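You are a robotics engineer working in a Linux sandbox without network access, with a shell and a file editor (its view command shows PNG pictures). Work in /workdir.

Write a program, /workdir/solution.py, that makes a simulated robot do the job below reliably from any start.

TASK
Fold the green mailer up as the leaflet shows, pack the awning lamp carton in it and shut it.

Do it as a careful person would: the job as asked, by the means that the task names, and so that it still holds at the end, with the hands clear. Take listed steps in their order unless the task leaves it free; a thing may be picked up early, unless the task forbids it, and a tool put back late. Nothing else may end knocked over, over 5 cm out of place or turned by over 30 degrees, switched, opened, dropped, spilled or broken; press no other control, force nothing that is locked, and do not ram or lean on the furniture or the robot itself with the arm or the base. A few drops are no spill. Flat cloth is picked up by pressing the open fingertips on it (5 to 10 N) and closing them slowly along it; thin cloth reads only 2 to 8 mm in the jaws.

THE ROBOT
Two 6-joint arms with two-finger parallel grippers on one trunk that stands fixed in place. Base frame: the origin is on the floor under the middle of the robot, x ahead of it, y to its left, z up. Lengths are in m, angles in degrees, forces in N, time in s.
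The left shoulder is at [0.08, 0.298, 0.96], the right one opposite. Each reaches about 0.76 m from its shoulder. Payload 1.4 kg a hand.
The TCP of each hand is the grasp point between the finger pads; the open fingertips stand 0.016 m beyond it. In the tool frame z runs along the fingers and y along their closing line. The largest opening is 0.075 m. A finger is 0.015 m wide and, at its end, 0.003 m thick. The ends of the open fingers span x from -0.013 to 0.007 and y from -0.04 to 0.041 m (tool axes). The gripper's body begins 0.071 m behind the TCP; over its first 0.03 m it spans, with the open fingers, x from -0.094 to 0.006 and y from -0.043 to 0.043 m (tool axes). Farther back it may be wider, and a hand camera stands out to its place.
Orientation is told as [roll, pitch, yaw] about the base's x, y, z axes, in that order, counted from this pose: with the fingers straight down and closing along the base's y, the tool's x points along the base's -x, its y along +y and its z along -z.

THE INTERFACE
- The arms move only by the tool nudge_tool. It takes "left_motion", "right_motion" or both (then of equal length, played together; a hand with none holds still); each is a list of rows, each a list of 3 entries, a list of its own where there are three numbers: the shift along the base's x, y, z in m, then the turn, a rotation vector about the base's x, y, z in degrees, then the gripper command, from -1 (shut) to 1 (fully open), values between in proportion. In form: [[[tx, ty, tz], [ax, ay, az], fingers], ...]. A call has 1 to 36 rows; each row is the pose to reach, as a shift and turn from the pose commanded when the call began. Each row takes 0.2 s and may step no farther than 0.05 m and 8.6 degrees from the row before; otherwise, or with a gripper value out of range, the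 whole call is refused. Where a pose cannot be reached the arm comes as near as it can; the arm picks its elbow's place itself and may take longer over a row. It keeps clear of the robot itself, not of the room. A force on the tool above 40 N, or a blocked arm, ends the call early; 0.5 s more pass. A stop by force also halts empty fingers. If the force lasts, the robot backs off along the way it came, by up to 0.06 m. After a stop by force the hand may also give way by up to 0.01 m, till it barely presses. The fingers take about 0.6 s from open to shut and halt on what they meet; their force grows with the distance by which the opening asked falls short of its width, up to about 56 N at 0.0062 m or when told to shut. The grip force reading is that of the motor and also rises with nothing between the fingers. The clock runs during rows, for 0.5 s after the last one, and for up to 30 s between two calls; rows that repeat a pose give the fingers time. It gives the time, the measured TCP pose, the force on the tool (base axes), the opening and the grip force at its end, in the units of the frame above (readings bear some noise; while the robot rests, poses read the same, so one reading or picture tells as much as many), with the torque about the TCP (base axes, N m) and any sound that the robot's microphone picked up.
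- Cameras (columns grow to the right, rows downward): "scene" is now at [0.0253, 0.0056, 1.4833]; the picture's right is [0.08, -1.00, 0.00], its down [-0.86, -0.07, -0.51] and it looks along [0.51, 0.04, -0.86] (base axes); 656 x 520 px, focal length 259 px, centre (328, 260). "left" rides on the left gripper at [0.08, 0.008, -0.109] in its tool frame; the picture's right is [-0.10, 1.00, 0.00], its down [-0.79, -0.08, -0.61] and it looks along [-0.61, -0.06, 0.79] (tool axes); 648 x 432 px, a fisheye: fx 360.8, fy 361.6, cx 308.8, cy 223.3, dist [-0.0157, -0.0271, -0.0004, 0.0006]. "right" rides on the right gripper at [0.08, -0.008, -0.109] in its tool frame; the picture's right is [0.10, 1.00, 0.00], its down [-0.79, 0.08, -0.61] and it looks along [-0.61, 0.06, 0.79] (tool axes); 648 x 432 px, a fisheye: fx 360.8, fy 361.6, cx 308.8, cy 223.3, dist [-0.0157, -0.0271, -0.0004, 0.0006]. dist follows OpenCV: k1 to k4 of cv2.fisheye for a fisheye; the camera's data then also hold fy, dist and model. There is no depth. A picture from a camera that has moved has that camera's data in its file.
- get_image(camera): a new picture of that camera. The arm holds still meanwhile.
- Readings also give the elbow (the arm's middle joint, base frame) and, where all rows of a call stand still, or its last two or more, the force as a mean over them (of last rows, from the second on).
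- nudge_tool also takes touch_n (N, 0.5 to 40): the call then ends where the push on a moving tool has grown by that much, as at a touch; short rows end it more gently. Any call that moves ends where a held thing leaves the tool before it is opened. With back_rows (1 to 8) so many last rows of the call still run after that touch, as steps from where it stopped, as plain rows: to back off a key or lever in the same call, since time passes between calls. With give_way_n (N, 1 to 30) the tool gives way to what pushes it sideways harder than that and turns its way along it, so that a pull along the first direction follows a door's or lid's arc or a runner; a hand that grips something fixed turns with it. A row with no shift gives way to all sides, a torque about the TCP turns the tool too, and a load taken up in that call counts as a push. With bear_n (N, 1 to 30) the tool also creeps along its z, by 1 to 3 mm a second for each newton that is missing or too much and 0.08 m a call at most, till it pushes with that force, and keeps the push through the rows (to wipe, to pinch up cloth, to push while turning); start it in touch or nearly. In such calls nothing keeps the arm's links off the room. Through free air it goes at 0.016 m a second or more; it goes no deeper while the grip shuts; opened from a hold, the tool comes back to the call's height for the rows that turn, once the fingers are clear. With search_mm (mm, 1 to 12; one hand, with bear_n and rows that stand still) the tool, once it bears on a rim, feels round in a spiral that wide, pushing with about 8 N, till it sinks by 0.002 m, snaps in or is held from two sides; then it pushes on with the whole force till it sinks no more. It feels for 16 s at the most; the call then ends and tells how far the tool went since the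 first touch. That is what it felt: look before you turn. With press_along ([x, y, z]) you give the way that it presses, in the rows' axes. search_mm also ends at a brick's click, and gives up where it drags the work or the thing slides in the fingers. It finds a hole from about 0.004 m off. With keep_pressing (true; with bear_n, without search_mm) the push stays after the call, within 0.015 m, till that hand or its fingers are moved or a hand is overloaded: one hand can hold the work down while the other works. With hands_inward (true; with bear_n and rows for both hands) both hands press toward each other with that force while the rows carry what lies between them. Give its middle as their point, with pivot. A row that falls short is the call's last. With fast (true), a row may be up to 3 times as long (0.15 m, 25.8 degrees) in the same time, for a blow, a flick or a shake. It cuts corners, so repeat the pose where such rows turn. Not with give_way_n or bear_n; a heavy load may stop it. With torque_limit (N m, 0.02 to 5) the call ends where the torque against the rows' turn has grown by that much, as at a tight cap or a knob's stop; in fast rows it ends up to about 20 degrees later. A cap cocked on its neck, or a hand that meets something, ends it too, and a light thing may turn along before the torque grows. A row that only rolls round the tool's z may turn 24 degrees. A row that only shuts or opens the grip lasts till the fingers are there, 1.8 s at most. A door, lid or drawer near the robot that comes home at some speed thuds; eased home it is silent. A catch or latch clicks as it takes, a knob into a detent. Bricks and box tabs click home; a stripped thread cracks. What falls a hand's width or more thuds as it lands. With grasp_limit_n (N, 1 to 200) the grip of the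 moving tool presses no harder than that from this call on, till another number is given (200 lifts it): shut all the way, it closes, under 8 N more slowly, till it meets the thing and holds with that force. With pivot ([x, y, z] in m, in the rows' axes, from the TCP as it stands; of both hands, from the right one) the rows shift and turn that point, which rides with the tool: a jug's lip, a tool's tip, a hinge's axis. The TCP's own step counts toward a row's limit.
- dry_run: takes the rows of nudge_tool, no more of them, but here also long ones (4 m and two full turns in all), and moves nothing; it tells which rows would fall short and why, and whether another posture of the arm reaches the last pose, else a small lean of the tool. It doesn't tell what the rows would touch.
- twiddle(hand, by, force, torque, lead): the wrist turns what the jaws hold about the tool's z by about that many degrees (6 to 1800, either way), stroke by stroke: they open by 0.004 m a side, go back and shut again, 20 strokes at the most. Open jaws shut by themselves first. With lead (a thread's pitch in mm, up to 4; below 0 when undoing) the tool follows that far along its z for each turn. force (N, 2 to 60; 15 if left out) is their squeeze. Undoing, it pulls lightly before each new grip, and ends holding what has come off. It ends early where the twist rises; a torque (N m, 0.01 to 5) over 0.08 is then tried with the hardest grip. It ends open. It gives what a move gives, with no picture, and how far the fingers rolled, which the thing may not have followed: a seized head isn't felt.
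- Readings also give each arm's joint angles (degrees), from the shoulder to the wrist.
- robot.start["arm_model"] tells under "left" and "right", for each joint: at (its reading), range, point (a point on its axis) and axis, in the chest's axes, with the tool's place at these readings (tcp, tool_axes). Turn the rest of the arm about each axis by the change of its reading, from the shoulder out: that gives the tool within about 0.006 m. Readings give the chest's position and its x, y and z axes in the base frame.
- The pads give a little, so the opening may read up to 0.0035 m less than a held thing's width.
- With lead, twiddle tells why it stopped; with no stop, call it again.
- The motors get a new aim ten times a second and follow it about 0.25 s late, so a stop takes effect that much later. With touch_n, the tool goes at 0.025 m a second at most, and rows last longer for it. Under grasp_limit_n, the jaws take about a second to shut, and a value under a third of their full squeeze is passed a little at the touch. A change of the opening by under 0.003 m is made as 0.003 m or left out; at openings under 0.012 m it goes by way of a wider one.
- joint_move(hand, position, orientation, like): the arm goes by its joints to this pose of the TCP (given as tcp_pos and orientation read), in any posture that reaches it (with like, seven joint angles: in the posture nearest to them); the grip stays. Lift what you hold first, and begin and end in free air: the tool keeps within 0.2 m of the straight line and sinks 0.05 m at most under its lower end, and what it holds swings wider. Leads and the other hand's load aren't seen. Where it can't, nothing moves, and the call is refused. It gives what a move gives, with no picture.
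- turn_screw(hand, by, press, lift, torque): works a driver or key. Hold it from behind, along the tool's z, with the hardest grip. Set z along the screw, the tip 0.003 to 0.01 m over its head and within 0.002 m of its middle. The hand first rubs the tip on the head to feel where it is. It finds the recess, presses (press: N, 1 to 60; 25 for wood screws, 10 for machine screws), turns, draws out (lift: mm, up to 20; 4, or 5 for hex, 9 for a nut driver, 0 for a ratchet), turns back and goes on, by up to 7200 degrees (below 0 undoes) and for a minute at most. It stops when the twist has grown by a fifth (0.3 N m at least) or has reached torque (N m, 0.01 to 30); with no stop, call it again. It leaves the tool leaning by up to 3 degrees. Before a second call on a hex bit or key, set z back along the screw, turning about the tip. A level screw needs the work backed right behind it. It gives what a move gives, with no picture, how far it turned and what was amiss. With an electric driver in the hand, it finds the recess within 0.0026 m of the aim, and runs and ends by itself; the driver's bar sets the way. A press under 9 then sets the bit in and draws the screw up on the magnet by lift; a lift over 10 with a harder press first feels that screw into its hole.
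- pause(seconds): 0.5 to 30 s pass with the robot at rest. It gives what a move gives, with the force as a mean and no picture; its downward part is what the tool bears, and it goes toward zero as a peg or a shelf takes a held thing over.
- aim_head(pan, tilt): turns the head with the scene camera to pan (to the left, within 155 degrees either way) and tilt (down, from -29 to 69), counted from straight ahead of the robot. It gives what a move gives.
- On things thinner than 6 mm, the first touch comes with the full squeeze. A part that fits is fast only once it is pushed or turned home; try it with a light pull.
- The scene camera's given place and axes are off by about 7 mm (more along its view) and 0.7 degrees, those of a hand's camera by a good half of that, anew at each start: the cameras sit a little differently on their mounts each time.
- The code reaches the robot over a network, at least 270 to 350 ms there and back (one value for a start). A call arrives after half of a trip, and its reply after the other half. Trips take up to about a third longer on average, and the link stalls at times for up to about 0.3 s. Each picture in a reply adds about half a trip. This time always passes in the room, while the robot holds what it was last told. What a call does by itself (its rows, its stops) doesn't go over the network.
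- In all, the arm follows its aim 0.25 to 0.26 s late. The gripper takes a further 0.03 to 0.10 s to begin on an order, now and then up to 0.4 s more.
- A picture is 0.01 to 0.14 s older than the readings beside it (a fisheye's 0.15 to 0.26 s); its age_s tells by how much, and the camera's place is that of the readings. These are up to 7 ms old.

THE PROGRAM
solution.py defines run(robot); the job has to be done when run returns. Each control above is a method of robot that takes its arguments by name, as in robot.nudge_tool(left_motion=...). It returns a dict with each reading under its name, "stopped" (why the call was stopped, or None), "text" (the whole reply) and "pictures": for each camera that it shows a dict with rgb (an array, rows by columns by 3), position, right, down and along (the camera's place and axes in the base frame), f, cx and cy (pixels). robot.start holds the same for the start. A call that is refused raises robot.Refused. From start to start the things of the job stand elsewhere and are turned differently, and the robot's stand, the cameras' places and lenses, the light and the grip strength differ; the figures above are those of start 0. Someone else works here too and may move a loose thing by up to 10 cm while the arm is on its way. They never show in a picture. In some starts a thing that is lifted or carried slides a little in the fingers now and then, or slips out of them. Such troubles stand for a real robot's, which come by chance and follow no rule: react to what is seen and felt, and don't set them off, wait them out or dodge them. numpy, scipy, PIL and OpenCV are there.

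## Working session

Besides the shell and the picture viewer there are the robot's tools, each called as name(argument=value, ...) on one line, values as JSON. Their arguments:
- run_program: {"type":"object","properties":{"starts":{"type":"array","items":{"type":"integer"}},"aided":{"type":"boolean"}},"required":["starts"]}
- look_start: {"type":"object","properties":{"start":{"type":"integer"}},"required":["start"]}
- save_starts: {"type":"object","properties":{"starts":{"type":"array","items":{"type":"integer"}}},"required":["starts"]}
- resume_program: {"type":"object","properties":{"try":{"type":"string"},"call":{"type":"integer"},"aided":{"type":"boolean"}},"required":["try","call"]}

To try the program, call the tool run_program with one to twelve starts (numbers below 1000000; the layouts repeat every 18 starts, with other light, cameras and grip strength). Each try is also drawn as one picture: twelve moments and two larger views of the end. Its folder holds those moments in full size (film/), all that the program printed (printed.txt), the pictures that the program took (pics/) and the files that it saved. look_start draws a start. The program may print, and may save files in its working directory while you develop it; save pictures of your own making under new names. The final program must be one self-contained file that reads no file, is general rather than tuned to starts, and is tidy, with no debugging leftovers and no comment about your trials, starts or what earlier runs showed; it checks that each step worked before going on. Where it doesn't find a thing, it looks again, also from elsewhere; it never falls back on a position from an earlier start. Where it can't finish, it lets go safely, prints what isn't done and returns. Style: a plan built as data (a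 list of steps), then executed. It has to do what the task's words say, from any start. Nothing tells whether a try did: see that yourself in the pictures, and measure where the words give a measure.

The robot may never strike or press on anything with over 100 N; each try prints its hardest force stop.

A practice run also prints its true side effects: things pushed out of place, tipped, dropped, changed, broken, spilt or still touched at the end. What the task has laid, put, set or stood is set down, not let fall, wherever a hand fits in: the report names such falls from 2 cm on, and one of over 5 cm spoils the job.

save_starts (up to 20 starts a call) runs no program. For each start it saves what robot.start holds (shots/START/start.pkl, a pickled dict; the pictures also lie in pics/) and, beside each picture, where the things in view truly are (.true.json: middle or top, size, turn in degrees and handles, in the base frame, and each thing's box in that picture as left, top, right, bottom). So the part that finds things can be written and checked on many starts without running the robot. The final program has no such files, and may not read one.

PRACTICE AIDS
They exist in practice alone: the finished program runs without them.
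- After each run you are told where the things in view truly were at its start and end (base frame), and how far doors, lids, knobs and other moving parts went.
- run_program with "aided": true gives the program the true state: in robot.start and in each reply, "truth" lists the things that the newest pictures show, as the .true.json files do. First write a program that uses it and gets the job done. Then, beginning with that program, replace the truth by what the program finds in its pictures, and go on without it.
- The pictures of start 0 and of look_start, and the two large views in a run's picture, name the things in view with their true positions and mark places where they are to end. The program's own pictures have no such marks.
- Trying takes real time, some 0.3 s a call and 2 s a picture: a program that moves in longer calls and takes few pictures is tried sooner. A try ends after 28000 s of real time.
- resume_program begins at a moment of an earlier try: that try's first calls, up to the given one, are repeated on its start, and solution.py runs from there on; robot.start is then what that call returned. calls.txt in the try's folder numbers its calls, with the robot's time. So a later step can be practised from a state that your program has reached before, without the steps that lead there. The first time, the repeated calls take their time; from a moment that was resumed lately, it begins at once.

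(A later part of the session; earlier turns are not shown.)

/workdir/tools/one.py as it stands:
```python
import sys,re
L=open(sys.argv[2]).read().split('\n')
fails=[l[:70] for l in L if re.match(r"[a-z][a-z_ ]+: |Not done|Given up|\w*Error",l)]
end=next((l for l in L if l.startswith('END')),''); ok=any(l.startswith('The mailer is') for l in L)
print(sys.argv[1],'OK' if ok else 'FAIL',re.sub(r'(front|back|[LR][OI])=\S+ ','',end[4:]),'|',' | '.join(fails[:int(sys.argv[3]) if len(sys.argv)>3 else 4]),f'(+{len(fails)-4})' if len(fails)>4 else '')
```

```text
truly, at the start (base frame, m): green mailer middle [0.261, 0.07, 0.741], turned -108.0 degrees; awning lamp carton middle [0.536, -0.078, 0.759], turned -94.0 degrees; green mailer inside top [0.265, 0.069, 0.743], turned -108.0 degrees; green mailer left outer wall middle [0.305, 0.203, 0.742], turned to -0.0 degrees (shut 90.0, open 0.0); green mailer left wall top middle [0.316, 0.236, 0.742], turned to -0.0 degrees (shut 90.0, open 0.0); green mailer left back ear middle [0.395, 0.167, 0.741], turned to 0.0 degrees (shut 90.0, open 0.0); green mailer left inner wall middle [0.327, 0.268, 0.742], turned to -0.0 degrees (shut 90.0, open 0.0); green mailer left front ear middle [0.212, 0.228, 0.742], turned to -0.0 degrees (shut 90.0, open 0.0); green mailer left lid wing middle [0.485, 0.122, 0.741], turned to 0.0 degrees (shut 90.0, open 0.0); green mailer back wall middle [0.354, 0.039, 0.741], turned to -0.0 degrees (shut 90.0, open 0.0); green mailer front wall middle [0.168, 0.101, 0.742], turned to 0.0 degrees (shut 90.0, open 0.0); green mailer lid middle [0.445, 0.008, 0.741], turned to -0.0 degrees (shut 90.0, open 0.0); drill bit middle [0.415, -0.21, 0.743], turned -7.0 degrees; green mailer tuck flap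 middle [0.533, -0.021, 0.741], turned to -0.0 degrees (shut 90.0, open 0.0); green mailer right back ear middle [0.31, -0.089, 0.741], turned to 0.0 degrees (shut 90.0, open 0.0); green mailer right outer wall middle [0.217, -0.063, 0.741], turned to 0.0 degrees (shut 90.0, open 0.0)
truly, at the end (base frame, m): green mailer middle [0.468, 0.136, 0.741], turned -100.0 degrees; awning lamp carton middle [0.332, -0.258, 0.756], turned 136.0 degrees; green mailer inside top [0.472, 0.135, 0.743], turned -100.0 degrees; green mailer left front ear middle [0.418, 0.28, 0.772], turned to -14.0 degrees (shut 90.0, open 0.0); green mailer left inner wall middle [0.504, 0.341, 0.75], turned to 12.0 degrees (shut 90.0, open 0.0); green mailer left wall top middle [0.498, 0.308, 0.742], turned to 0.9 degrees (shut 90.0, open 0.0); green mailer left outer wall middle [0.492, 0.273, 0.742], turned to 0.6 degrees (shut 90.0, open 0.0); green mailer front wall middle [0.402, 0.147, 0.773], turned to 88.7 degrees (shut 90.0, open 0.0); drill bit middle [0.415, -0.21, 0.743], turned -7.0 degrees; green mailer left back ear middle [0.554, 0.234, 0.783], turned to 76.1 degrees (shut 90.0, open 0.0)
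truly, parts that move: green mailer left outer wall turns from 90 (shut) to 0 (open) degrees: -0 at the start, -0.1 to 0.9 on the way, 0.6 at the end; green mailer left wall top turns from 90 (shut) to 0 (open) degrees: -0 at the start, -0.2 to 8.9 on the way, 0.9 at the end; green mailer left back ear turns from 90 (shut) to 0 (open) degrees: 0 at the start, 0 to 172 on the way, 76.1 at the end; green mailer left inner wall turns from 90 (shut) to 0 (open) degrees: -0 at the start, -0 to 31.9 on the way, 12 at the end; green mailer left front ear turns from 90 (shut) to 0 (open) degrees: -0 at the start, -34.7 to 0.1 on the way, -14 at the end; green mailer left lid wing turns from 90 (shut) to 0 (open) degrees: 0 at the start, 0 to 0.1 on the way, 0.1 at the end; green mailer back wall turns from 90 (shut) to 0 (open) degrees: -0 at the start, -0.5 to 84.3 on the way, 44.5 at the end; green mailer front wall turns from 90 (shut) to 0 (open) degrees: 0 at the start, 0 to 148.5 on the way, 88.7 at the end

start 7: the program ran to its end; ended at 554 s after 279 calls; force stops 0; side effects: none; picture: runs/042_start7/film.png
truly, at the start (base frame, m): green mailer middle [0.347, 0.2, 0.741], turned -88.0 degrees; awning lamp carton middle [0.774, -0.127, 0.756], turned -43.0 degrees; green mailer inside top [0.351, 0.2, 0.743], turned -88.0 degrees; green mailer front wall middle [0.249, 0.196, 0.741], turned to 0.0 degrees (shut 90.0, open 0.0); green mailer right inner wall middle [0.356, -0.009, 0.741], turned to 0.0 degrees (shut 90.0, open 0.0); green mailer right front ear middle [0.256, 0.061, 0.741], turned to -0.0 degrees (shut 90.0, open 0.0); green mailer right wall top middle [0.355, 0.025, 0.741], turned to 0.0 degrees (shut 90.0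, open 0.0); green mailer left outer wall middle [0.341, 0.34, 0.741], turned to 0.0 degrees (shut 90.0, open 0.0); green mailer left front ear middle [0.245, 0.33, 0.741], turned to -0.0 degrees (shut 90.0, open 0.0); green mailer back wall middle [0.445, 0.204, 0.741], turned to -0.0 degrees (shut 90.0, open 0.0); green mailer right outer wall middle [0.353, 0.06, 0.741], turned to 0.0 degrees (shut 90.0, open 0.0); green mailer left wall top middle [0.34, 0.375, 0.741], turned to 0.0 degrees (shut 90.0, open 0.0); green mailer left back ear middle [0.438, 0.339, 0.741], turned to 0.0 degrees (shut 90.0, open 0.0); green mailer left inner wall middle [0.338, 0.409, 0.741], turned to 0.0 degrees (shut 90.0, open 0.0); green mailer right back ear middle [0.449, 0.069, 0.741], turned to 0.0 degrees (shut 90.0, open 0.0); green mailer lid middle [0.541, 0.208, 0.741], turned to -0.0 degrees (shut 90.0, open 0.0)
truly, at the end (base frame, m): green mailer middle [0.486, 0.156, 0.741], turned -97.0 degrees; awning lamp carton middle [0.774, -0.127, 0.756], turned -43.0 degrees; green mailer inside top [0.49, 0.155, 0.743], turned -97.0 degrees; green mailer left front ear middle [0.43, 0.298, 0.772], turned to -10.9 degrees (shut 90.0, open 0.0); green mailer left inner wall middle [0.511, 0.362, 0.751], turned to 15.4 degrees (shut 90.0, open 0.0); green mailer left wall top middle [0.507, 0.33, 0.742], turned to 1.0 degrees (shut 90.0, open 0.0); green mailer left outer wall middle [0.503, 0.295, 0.742], turned to 0.5 degrees (shut 90.0, open 0.0); green mailer front wall middle [0.419, 0.164, 0.773], turned to 88.0 degrees (shut 90.0, open 0.0)
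truly, parts that move: green mailer front wall turns from 90 (shut) to 0 (open) degrees: 0 at the start, 0 to 147.3 on the way, 88 at the end; green mailer right inner wall turns from 90 (shut) to 0 (open) degrees: 0 at the start, 0 to 35.7 on the way, 13 at the end; green mailer right front ear turns from 90 (shut) to 0 (open) degrees: -0 at the start, -29.2 to 0.2 on the way, -13.7 at the end; green mailer right wall top turns from 90 (shut) to 0 (open) degrees: 0 at the start, -0.1 to 5.3 on the way, -0.1 at the end; green mailer left outer wall turns from 90 (shut) to 0 (open) degrees: 0 at the start, 0 to 2.1 on the way, 0.5 at the end; green mailer left front ear turns from 90 (shut) to 0 (open) degrees: -0 at the start, -29.2 to 0.8 on the way, -10.9 at the end; green mailer back wall turns from 90 (shut) to 0 (open) degrees: -0 at the start, -0.5 to 84.6 on the way, 37.9 at the end; green mailer right outer wall turns from 90 (shut) to 0 (open) degrees: 0 at the start, -0.2 to 1.3 on the way, 0 at the end

start 8: the program ran to its end; ended at 536 s after 273 calls; force stops 0; side effects: none; picture: runs/042_start8/film.png
truly, at the start (base frame, m): green mailer middle [0.274, 0.272, 0.741], turned -112.0 degrees; awning lamp carton middle [0.669, -0.167, 0.756], turned 47.0 degrees; green mailer inside top [0.278, 0.27, 0.743], turned -112.0 degrees; green mailer left outer wall middle [0.326, 0.402, 0.741], turned to 0.0 degrees (shut 90.0, open 0.0); green mailer back wall middle [0.365, 0.235, 0.741], turned to -0.0 degrees (shut 90.0, open 0.0); green mailer left back ear middle [0.414, 0.361, 0.741], turned to 0.0 degrees (shut 90.0, open 0.0); green mailer right inner wall middle [0.196, 0.078, 0.741], turned to 0.0 degrees (shut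 90.0, open 0.0); green mailer right back ear middle [0.313, 0.111, 0.741], turned to 0.0 degrees (shut 90.0, open 0.0); green mailer left wall top middle [0.339, 0.434, 0.741], turned to 0.0 degrees (shut 90.0, open 0.0); green mailer right wall top middle [0.209, 0.11, 0.741], turned to 0.0 degrees (shut 90.0, open 0.0); green mailer front wall middle [0.183, 0.308, 0.741], turned to 0.0 degrees (shut 90.0, open 0.0); green mailer left front ear middle [0.235, 0.433, 0.741], turned to -0.0 degrees (shut 90.0, open 0.0); drill bit middle [0.415, -0.06, 0.743], turned -7.0 degrees; green mailer left inner wall middle [0.352, 0.466, 0.741], turned to 0.0 degrees (shut 90.0, open 0.0); green mailer right outer wall middle [0.222, 0.142, 0.741], turned to 0.0 degrees (shut 90.0, open 0.0); green mailer right lid wing middle [0.411, 0.087, 0.741], turned to 0.0 degrees (shut 90.0, open 0.0)
truly, at the end (base frame, m): green mailer middle [0.415, 0.232, 0.742], turned -85.0 degrees; awning lamp carton middle [0.669, -0.167, 0.756], turned 47.0 degrees; green mailer inside top [0.419, 0.232, 0.743], turned -85.0 degrees; green mailer left front ear middle [0.306, 0.357, 0.744], turned to 0.5 degrees (shut 90.0, open 0.0); green mailer left inner wall middle [0.395, 0.438, 0.752], turned to 15.8 degrees (shut 90.0, open 0.0); green mailer left wall top middle [0.398, 0.406, 0.742], turned to 1.1 degrees (shut 90.0, open 0.0); green mailer left outer wall middle [0.402, 0.371, 0.742], turned to 0.6 degrees (shut 90.0, open 0.0); green mailer left back ear middle [0.481, 0.344, 0.783], turned to 89.0 degrees (shut 90.0, open 0.0); green mailer front wall middle [0.317, 0.223, 0.744], turned to 4.4 degrees (shut 90.0, open 0.0); green mailer left lid wing middle [0.579, 0.368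, 0.81], turned to 0.2 degrees (shut 90.0, open 0.0)
truly, parts that move: green mailer left outer wall turns from 90 (shut) to 0 (open) degrees: 0 at the start, 0 to 4.7 on the way, 0.6 at the end; green mailer back wall turns from 90 (shut) to 0 (open) degrees: -0 at the start, -0.4 to 68.7 on the way, 31.9 at the end; green mailer left back ear turns from 90 (shut) to 0 (open) degrees: 0 at the start, 0 to 172 on the way, 89 at the end; green mailer right inner wall turns from 90 (shut) to 0 (open) degrees: 0 at the start, 0 to 33.3 on the way, 10.5 at the end; green mailer right back ear turns from 90 (shut) to 0 (open) degrees: 0 at the start, 0 to 168.6 on the way, 87.5 at the end; green mailer left wall top turns from 90 (shut) to 0 (open) degrees: 0 at the start, -0.3 to 9.6 on the way, 1.1 at the end; green mailer right wall top turns from 90 (shut) to 0 (open) degrees: 0 at the start, -0.2 to 8 on the way, -0.2 at the end; green mailer front wall turns from 90 (shut) to 0 (open) degrees: 0 at the start, 0 to 18.7 on the way, 4.4 at the end

start 10: the program ran to its end; ended at 814 s after 416 calls; force stops 0; side effects: spare mailer right inner is still touched; picture: runs/042_start10/film.png
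truly, at the start (base frame, m): green mailer middle [0.277, 0.268, 0.741], turned -63.0 degrees; awning lamp carton middle [0.519, 0.036, 0.756], turned 37.0 degrees; green mailer inside top [0.281, 0.27, 0.743], turned -63.0 degrees; green mailer left back ear middle [0.301, 0.432, 0.741], turned to 0.0 degrees (shut 90.0, open 0.0); green mailer left outer wall middle [0.213, 0.392, 0.741], turned to 0.0 degrees (shut 90.0, open 0.0); green mailer left wall top middle [0.197, 0.423, 0.741], turned to 0.0 degrees (shut 90.0, open 0.0); green mailer left inner wall middle [0.181, 0.454, 0.741], turned to 0.0 degrees (shut 90.0, open 0.0); green mailer back wall middle [0.365, 0.313, 0.741], turned to -0.0 degrees (shut 90.0, open 0.0); green mailer left lid wing middle [0.396, 0.465, 0.741], turned to 0.0 degrees (shut 90.0, open 0.0); green mailer left front ear middle [0.13, 0.343, 0.741], turned to -0.0 degrees (shut 90.0, open 0.0); green mailer lid middle [0.45, 0.357, 0.741], turned to -0.0 degrees (shut 90.0, open 0.0); green mailer front wall middle [0.191, 0.223, 0.741], turned to 0.0 degrees (shut 90.0, open 0.0); green mailer tuck flap middle [0.533, 0.4, 0.741], turned to -0.0 degrees (shut 90.0, open 0.0); green mailer right back ear middle [0.425, 0.193, 0.741], turned to 0.0 degrees (shut 90.0, open 0.0); green mailer right outer wall middle [0.342, 0.143, 0.741], turned to 0.0 degrees (shut 90.0, open 0.0); green mailer right lid wing middle [0.507, 0.251, 0.741], turned to 0.0 degrees (shut 90.0, open 0.0)
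truly, at the end (base frame, m): green mailer middle [0.433, 0.238, 0.742], turned -94.0 degrees; awning lamp carton middle [0.361, -0.232, 0.756], turned 0.0 degrees; green mailer inside top [0.437, 0.238, 0.743], turned -94.0 degrees; green mailer right front ear middle [0.386, 0.135, 0.774], turned to 88.6 degrees (shut 90.0, open 0.0); green mailer right inner wall middle [0.422, 0.076, 0.799], turned to 56.4 degrees (shut 90.0, open 0.0); green mailer right outer wall middle [0.423, 0.1, 0.753], turned to 20.7 degrees (shut 90.0, open 0.0); green mailer right wall top middle [0.421, 0.069, 0.767], turned to 29.3 degrees (shut 90.0, open 0.0); green mailer right back ear middle [0.495, 0.124, 0.784], turned to 80.4 degrees (shut 90.0, open 0.0); green mailer front wall middle [0.364, 0.243, 0.773], turned to 85.2 degrees (shut 90.0, open 0.0); green mailer back wall middle [0.523, 0.232, 0.762], turned to 41.0 degrees (shut 90.0, open 0.0); green mailer right lid wing middle [0.588, 0.107, 0.826], turned to 0.1 degrees (shut 90.0, open 0.0); drill bit middle [0.415, -0.061, 0.743], turned -6.0 degrees; green mailer lid middle [0.595, 0.227, 0.825], turned to -0.1 degrees (shut 90.0, open 0.0); green mailer left front ear middle [0.401, 0.345, 0.774], turned to 90.9 degrees (shut 90.0, open 0.0); green mailer left back ear middle [0.511, 0.346, 0.783], turned to 73.5 degrees (shut 90.0, open 0.0); green mailer left outer wall middle [0.442, 0.375, 0.753], turned to 21.9 degrees (shut 90.0, open 0.0)
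truly, parts that move: green mailer left back ear turns from 90 (shut) to 0 (open) degrees: 0 at the start, 0 to 171.2 on the way, 73.5 at the end; green mailer left outer wall turns from 90 (shut) to 0 (open) degrees: 0 at the start, 0 to 95.1 on the way, 21.9 at the end; green mailer left wall top turns from 90 (shut) to 0 (open) degrees: 0 at the start, -0.3 to 11 on the way, 1 at the end; green mailer left inner wall turns from 90 (shut) to 0 (open) degrees: 0 at the start, 0 to 35.7 on the way, 14.4 at the end; green mailer back wall turns from 90 (shut) to 0 (open) degrees: -0 at the start, -0.5 to 89.5 on the way, 41 at the end; green mailer left lid wing turns from 90 (shut) to 0 (open) degrees: 0 at the start, -3.7 to 0.1 on the way, -1.4 at the end; green mailer left front ear turns from 90 (shut) to 0 (open) degrees: -0 at the start, -36.8 to 172 on the way, 90.9 at the end; green mailer lid turns from 90 (shut) to 0 (open) degrees: -0 at the start, -3.3 to 4 on the way, -0.1 at the end

start 13: the program ran to its end; ended at 528 s after 271 calls; force stops 0; side effects: none; picture: runs/042_start13/film.png
truly, at the start (base frame, m): green mailer middle [0.307, 0.184, 0.741], turned -85.0 degrees; awning lamp carton middle [0.704, -0.133, 0.756], turned 59.0 degrees; green mailer inside top [0.311, 0.184, 0.743], turned -85.0 degrees; green mailer front wall middle [0.21, 0.175, 0.741], turned to 0.0 degrees (shut 90.0, open 0.0); green mailer back wall middle [0.405, 0.192, 0.741], turned to -0.0 degrees (shut 90.0, open 0.0); green mailer right outer wall middle [0.319, 0.044, 0.741], turned to 0.0 degrees (shut 90.0, open 0.0); green mailer left outer wall middle [0.295, 0.323, 0.741], turned to 0.0 degrees (shut 90.0, open 0.0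); green mailer right front ear middle [0.223, 0.041, 0.741], turned to -0.0 degrees (shut 90.0, open 0.0); green mailer left front ear middle [0.199, 0.31, 0.741], turned to -0.0 degrees (shut 90.0, open 0.0); green mailer right wall top middle [0.322, 0.01, 0.741], turned to 0.0 degrees (shut 90.0, open 0.0); green mailer left wall top middle [0.292, 0.358, 0.741], turned to 0.0 degrees (shut 90.0, open 0.0); green mailer right back ear middle [0.415, 0.058, 0.741], turned to 0.0 degrees (shut 90.0, open 0.0); green mailer left back ear middle [0.392, 0.326, 0.741], turned to 0.0 degrees (shut 90.0, open 0.0); green mailer right inner wall middle [0.325, -0.025, 0.741], turned to 0.0 degrees (shut 90.0, open 0.0); green mailer left inner wall middle [0.289, 0.392, 0.741], turned to 0.0 degrees (shut 90.0, open 0.0); green mailer lid middle [0.501, 0.201, 0.741], turned to -0.0 degrees (shut 90.0, open 0.0)
truly, at the end (base frame, m): green mailer middle [0.487, 0.16, 0.741], turned -95.0 degrees; awning lamp carton middle [0.704, -0.133, 0.756], turned 59.0 degrees; green mailer inside top [0.49, 0.16, 0.743], turned -95.0 degrees; green mailer left front ear middle [0.425, 0.3, 0.772], turned to -14.7 degrees (shut 90.0, open 0.0); green mailer left inner wall middle [0.506, 0.367, 0.751], turned to 14.8 degrees (shut 90.0, open 0.0); green mailer left wall top middle [0.503, 0.334, 0.742], turned to 1.0 degrees (shut 90.0, open 0.0); green mailer left outer wall middle [0.5, 0.299, 0.742], turned to 0.5 degrees (shut 90.0, open 0.0); green mailer front wall middle [0.42, 0.166, 0.773], turned to 88.6 degrees (shut 90.0, open 0.0)
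truly, parts that move: green mailer front wall turns from 90 (shut) to 0 (open) degrees: 0 at the start, 0 to 148.4 on the way, 88.6 at the end; green mailer back wall turns from 90 (shut) to 0 (open) degrees: -0 at the start, -0.5 to 84.3 on the way, 39.4 at the end; green mailer right outer wall turns from 90 (shut) to 0 (open) degrees: 0 at the start, -0.1 to 1 on the way, 0.2 at the end; green mailer left outer wall turns from 90 (shut) to 0 (open) degrees: 0 at the start, 0 to 3 on the way, 0.5 at the end; green mailer right front ear turns from 90 (shut) to 0 (open) degrees: -0 at the start, -34.3 to 0.5 on the way, -16.9 at the end; green mailer left front ear turns from 90 (shut) to 0 (open) degrees: -0 at the start, -34.3 to 0.5 on the way, -14.7 at the end; green mailer right wall top turns from 90 (shut) to 0 (open) degrees: 0 at the start, -0.5 to 6.3 on the way, -0.5 at the end; green mailer left wall top turns from 90 (shut) to 0 (open) degrees: 0 at the start, -1 to 8.9 on the way, 1 at the end

start 15: the program ran to its end; ended at 809 s after 427 calls; force stops 0; side effects: spare mailer left back ear is still touched; picture: runs/042_start15/film.png
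truly, at the start (base frame, m): green mailer middle [0.406, 0.09, 0.741], turned -52.0 degrees; awning lamp carton middle [0.728, -0.151, 0.756], turned 116.0 degrees; green mailer inside top [0.409, 0.093, 0.743], turned -52.0 degrees; green mailer left outer wall middle [0.32, 0.201, 0.741], turned to 0.0 degrees (shut 90.0, open 0.0); green mailer left wall top middle [0.299, 0.229, 0.741], turned to 0.0 degrees (shut 90.0, open 0.0); green mailer left back ear middle [0.4, 0.256, 0.741], turned to 0.0 degrees (shut 90.0, open 0.0); green mailer left inner wall middle [0.278, 0.256, 0.741], turned to 0.0 degrees (shut 90.0, open 0.0); green mailer left front ear middle [0.247, 0.138, 0.741], turned to -0.0 degrees (shut 90.0, open 0.0); green mailer back wall middle [0.483, 0.151, 0.741], turned to -0.0 degrees (shut 90.0, open 0.0); green mailer front wall middle [0.329, 0.031, 0.741], turned to 0.0 degrees (shut 90.0, open 0.0); green mailer left lid wing middle [0.487, 0.306, 0.741], turned to 0.0 degrees (shut 90.0, open 0.0); green mailer lid middle [0.56, 0.21, 0.741], turned to -0.0 degrees (shut 90.0, open 0.0); green mailer right outer wall middle [0.492, -0.02, 0.741], turned to 0.0 degrees (shut 90.0, open 0.0); green mailer right back ear middle [0.565, 0.043, 0.741], turned to 0.0 degrees (shut 90.0, open 0.0); green mailer right front ear middle [0.412, -0.075, 0.741], turned to -0.0 degrees (shut 90.0, open 0.0); green mailer tuck flap middle [0.633, 0.266, 0.741], turned to -0.0 degrees (shut 90.0, open 0.0)
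truly, at the end (base frame, m): green mailer middle [0.475, 0.172, 0.741], turned -95.0 degrees; awning lamp carton middle [0.728, -0.151, 0.756], turned 116.0 degrees; green mailer inside top [0.479, 0.171, 0.743], turned -95.0 degrees; green mailer left back ear middle [0.529, 0.28, 0.777], turned to 75.4 degrees (shut 90.0, open 0.0); green mailer left outer wall middle [0.486, 0.306, 0.759], turned to 34.4 degrees (shut 90.0, open 0.0); green mailer left wall top middle [0.489, 0.334, 0.779], turned to 1.1 degrees (shut 90.0, open 0.0); green mailer right inner wall middle [0.463, 0.029, 0.814], turned to 54.4 degrees (shut 90.0, open 0.0); green mailer left front ear middle [0.448, 0.279, 0.771], turned to 90.1 degrees (shut 90.0, open 0.0); green mailer right front ear middle [0.431, 0.07, 0.771], turned to 89.3 degrees (shut 90.0, open 0.0); green mailer left inner wall middle [0.491, 0.357, 0.805], turned to 14.6 degrees (shut 90.0, open 0.0); green mailer right wall top middle [0.462, 0.014, 0.784], turned to 28.9 degrees (shut 90.0, open 0.0); green mailer right outer wall middle [0.464, 0.039, 0.761], turned to 38.9 degrees (shut 90.0, open 0.0); green mailer right back ear middle [0.51, 0.063, 0.778], turned to 89.8 degrees (shut 90.0, open 0.0); green mailer left lid wing middle [0.58, 0.284, 0.868], turned to 0.0 degrees (shut 90.0, open 0.0); green mailer back wall middle [0.548, 0.166, 0.772], turned to 77.5 degrees (shut 90.0, open 0.0); green mailer front wall middle [0.41, 0.177, 0.773], turned to 91.9 degrees (shut 90.0, open 0.0)
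truly, parts that move: green mailer left outer wall turns from 90 (shut) to 0 (open) degrees: 0 at the start, 0 to 95.1 on the way, 34.4 at the end; green mailer left wall top turns from 90 (shut) to 0 (open) degrees: 0 at the start, -0.9 to 10.3 on the way, 1.1 at the end; green mailer left back ear turns from 90 (shut) to 0 (open) degrees: 0 at the start, 0 to 172 on the way, 75.4 at the end; green mailer left inner wall turns from 90 (shut) to 0 (open) degrees: 0 at the start, 0 to 32.9 on the way, 14.6 at the end; green mailer left front ear turns from 90 (shut) to 0 (open) degrees: -0 at the start, -51.1 to 172 on the way, 90.1 at the end; green mailer back wall turns from 90 (shut) to 0 (open) degrees: -0 at the start, -0 to 88.8 on the way, 77.5 at the end; green mailer front wall turns from 90 (shut) to 0 (open) degrees: 0 at the start, 0 to 152.8 on the way, 91.9 at the end; green mailer left lid wing turns from 90 (shut) to 0 (open) degrees: 0 at the start, 0 to 0.1 on the way, 0 at the end
```

```bash
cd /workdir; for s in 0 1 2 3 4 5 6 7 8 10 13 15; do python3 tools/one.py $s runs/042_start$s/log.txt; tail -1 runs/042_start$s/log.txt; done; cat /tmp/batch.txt
```

```text
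0 OK LW=103 lid=92 RW=89 flap=88 carton [-1,15,19] 160 1003s | fold_wing: the right wing has slipped 
real 5152 cpu 61
1 OK RW=89 LW=103 lid=91 flap=89 carton [1,4,19] -21 987s | fold_wing: the left wing has slipped | fold_wing: the left wing has slipped 
real 5269 cpu 57
2 OK LW=103 lid=92 flap=88 RW=89 carton [0,15,20] -18 1019s | hold_front: the jaws have missed the card | hold_front: the jaws have missed the card | fold the far front ear in: hold_front has not worked | fold_wing: the right wing has slipped 
real 5292 cpu 59
3 FAIL LW=0 lid=-1 flap=-0 RW=0 carton [367,-164,16] 42 581s | set_aside: the carton has slipped from the jaws | hold_front: the jaws have missed the card | hold_front: the jaws have missed the card | fold the far front ear in: hold_front has not worked (+7)
real 2238 cpu 34
4 FAIL lid=-1 LW=0 RW=0 flap=-0 carton [355,307,16] 16 541s | hold_front: the jaws have missed the card | hold_front: the jaws have missed the card | fold the far front ear in: hold_front has not worked | hold_front: the left hand was stopped (+6)
real 2105 cpu 32
5 FAIL LW=103 lid=-1 flap=53 RW=103 carton [388,101,16] 94 1203s | hold_front: the jaws have missed the card | hold_front: the jaws have missed the card | fold the near front ear in: hold_front has not worked | lock_wall: the left hand was stopped (+10)
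real 5904 cpu 83
6 FAIL LW=0 lid=0 flap=1 RW=0 carton [412,-66,16] -124 538s | hold_front: the jaws have missed the card | hold_front: the jaws have missed the card | fold the far front ear in: hold_front has not worked | hold_front: the jaws have missed the card (+6)
real 2142 cpu 32
7 FAIL lid=-1 LW=0 flap=0 RW=0 carton [246,320,16] 54 554s | hold_front: the jaws have missed the card | hold_front: the jaws have missed the card | fold the far front ear in: hold_front has not worked | hold_front: the jaws have missed the card (+6)
real 2118 cpu 33
8 FAIL RW=0 LW=0 lid=0 flap=1 carton [420,218,16] 132 535s | hold_front: the jaws have missed the card | hold_front: the jaws have missed the card | fold the far front ear in: hold_front has not worked | hold_front: the jaws have missed the card (+6)
real 2068 cpu 41
10 FAIL LW=-1 lid=-0 flap=1 RW=0 carton [474,-39,16] 94 814s | stand_back: the jaws have missed the card | lock_wall: the right tabs have not clicked | lock_wall: the right tabs have not clicked | roll the far side wall in: lock_wall has not worked (+8)
real 4183 cpu 50
13 FAIL lid=-1 LW=0 flap=0 RW=0 carton [273,242,16] 154 528s | hold_front: the jaws have missed the card | hold_front: the jaws have missed the card | fold the far front ear in: hold_front has not worked | hold_front: the jaws have missed the card (+6)
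real 2115 cpu 34
15 FAIL LW=0 lid=-0 flap=0 RW=0 carton [300,280,16] -149 808s | hold_front: the jaws have missed the card | hold_front: the jaws have missed the card | fold the far front ear in: hold_front has not worked | hold_front: the jaws have missed the card (+11)
real 4158 cpu 43
0 FAIL lid=92 flap=87 LW=100 RW=99 carton [-5,-18,19] 168 1029s | fold_wing: the right wing has slipped | shut the lid: close_lid has not worked | shut the lid: close_lid has not worked | shut the lid: close_lid has not worked (+1)
1 FAIL lid=-5 flap=61 LW=104 RW=101 carton [327,-191,16] -153 1034s | fold_flap: the jaws have missed the card | fold_wing: the left wing has slipped | pack: the right hand was stopped | pack the carton: pack has not worked (+5)
2 OK lid=92 flap=88 LW=100 RW=100 carton [1,-1,19] -19 907s | fold_flap: the jaws have missed the card | fold_flap: the jaws have missed the card | fold the tuck flap and the far wing: fold_flap has not worked 
3 OK lid=92 flap=88 LW=100 RW=100 carton [2,-1,19] 162 946s | fold_front_ear: the left hand was stopped | fold_front_ear: the left hand was stopped | fold the near front ear in: fold_front_ear has not worked | fold_front_ear: the left hand was stopped (+1)
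4 FAIL lid=0 flap=0 LW=0 RW=0 carton [193,408,16] 29 159s | drag: the jaws have missed the card | drag: the jaws have missed the card | lay the blank out and start its side panels: drag has not worked | drag: the jaws have missed the card (+6)
5 OK lid=91 flap=88 LW=100 RW=95 carton [0,-2,19] 161 896s | fold_wing: the right wing has slipped 
6 FAIL lid=92 flap=87 LW=99 RW=99 carton [-5,-19,19] -13 1078s | stand_back: the left hand was stopped | fold_wing: the right wing has slipped | shut the lid: close_lid has not worked | shut the lid: close_lid has not worked (+2)
7 OK lid=91 flap=88 LW=98 RW=98 carton [3,-2,19] 161 856s | fold_wing: the right wing has slipped 
8 FAIL lid=1 flap=1 LW=-1 RW=-1 carton [379,221,16] 137 491s | hold_front: the jaws have missed the card | hold_front: the jaws have missed the card | fold the far front ear in: hold_front has not worked | hold_front: the jaws have missed the card (+6)
9 OK lid=91 flap=88 LW=101 RW=95 carton [0,-1,19] 161 938s | fold_flap: the jaws have missed the card | fold_wing: the right wing has slipped | pack: the right hand was stopped | pack: the right hand was stopped (+3)
10 OK lid=91 flap=88 LW=101 RW=99 carton [-1,-2,19] 161 889s | fold_wing: the right wing has slipped 
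11 OK lid=92 flap=88 LW=98 RW=93 carton [-4,3,19] -21 922s | fold_wing: the right wing has slipped 
12 OK lid=91 flap=88 LW=99 RW=100 carton [0,-3,19] -19 1040s | fold_wing: the right wing has slipped | pack: the right hand was stopped | pack: the right hand was stopped | pack the carton: pack has not worked (+5)
13 OK lid=91 flap=88 LW=102 RW=96 carton [2,-1,19] 161 856s | fold_wing: the right wing has slipped 
14 OK lid=91 flap=88 LW=102 RW=100 carton [-1,-2,19] -19 892s | lock_wall: the left inner wall has not gone down | fold_wing: the right wing has slipped 
15 OK lid=91 flap=88 LW=98 RW=98 carton [3,-2,19] -19 856s | fold_wing: the right wing has slipped 
16 OK lid=92 flap=88 LW=101 RW=99 carton [0,-2,19] -19 872s | lock_wall: the left inner wall has not gone down | fold_wing: the right wing has slipped 
17 FAIL lid=92 flap=87 LW=100 RW=100 carton [-4,-18,19] -14 1091s | fold_wing: the right wing has slipped | fold_wing: the right wing has slipped | shut the lid: close_lid has not worked | shut the lid: close_lid has not worked (+2)
```

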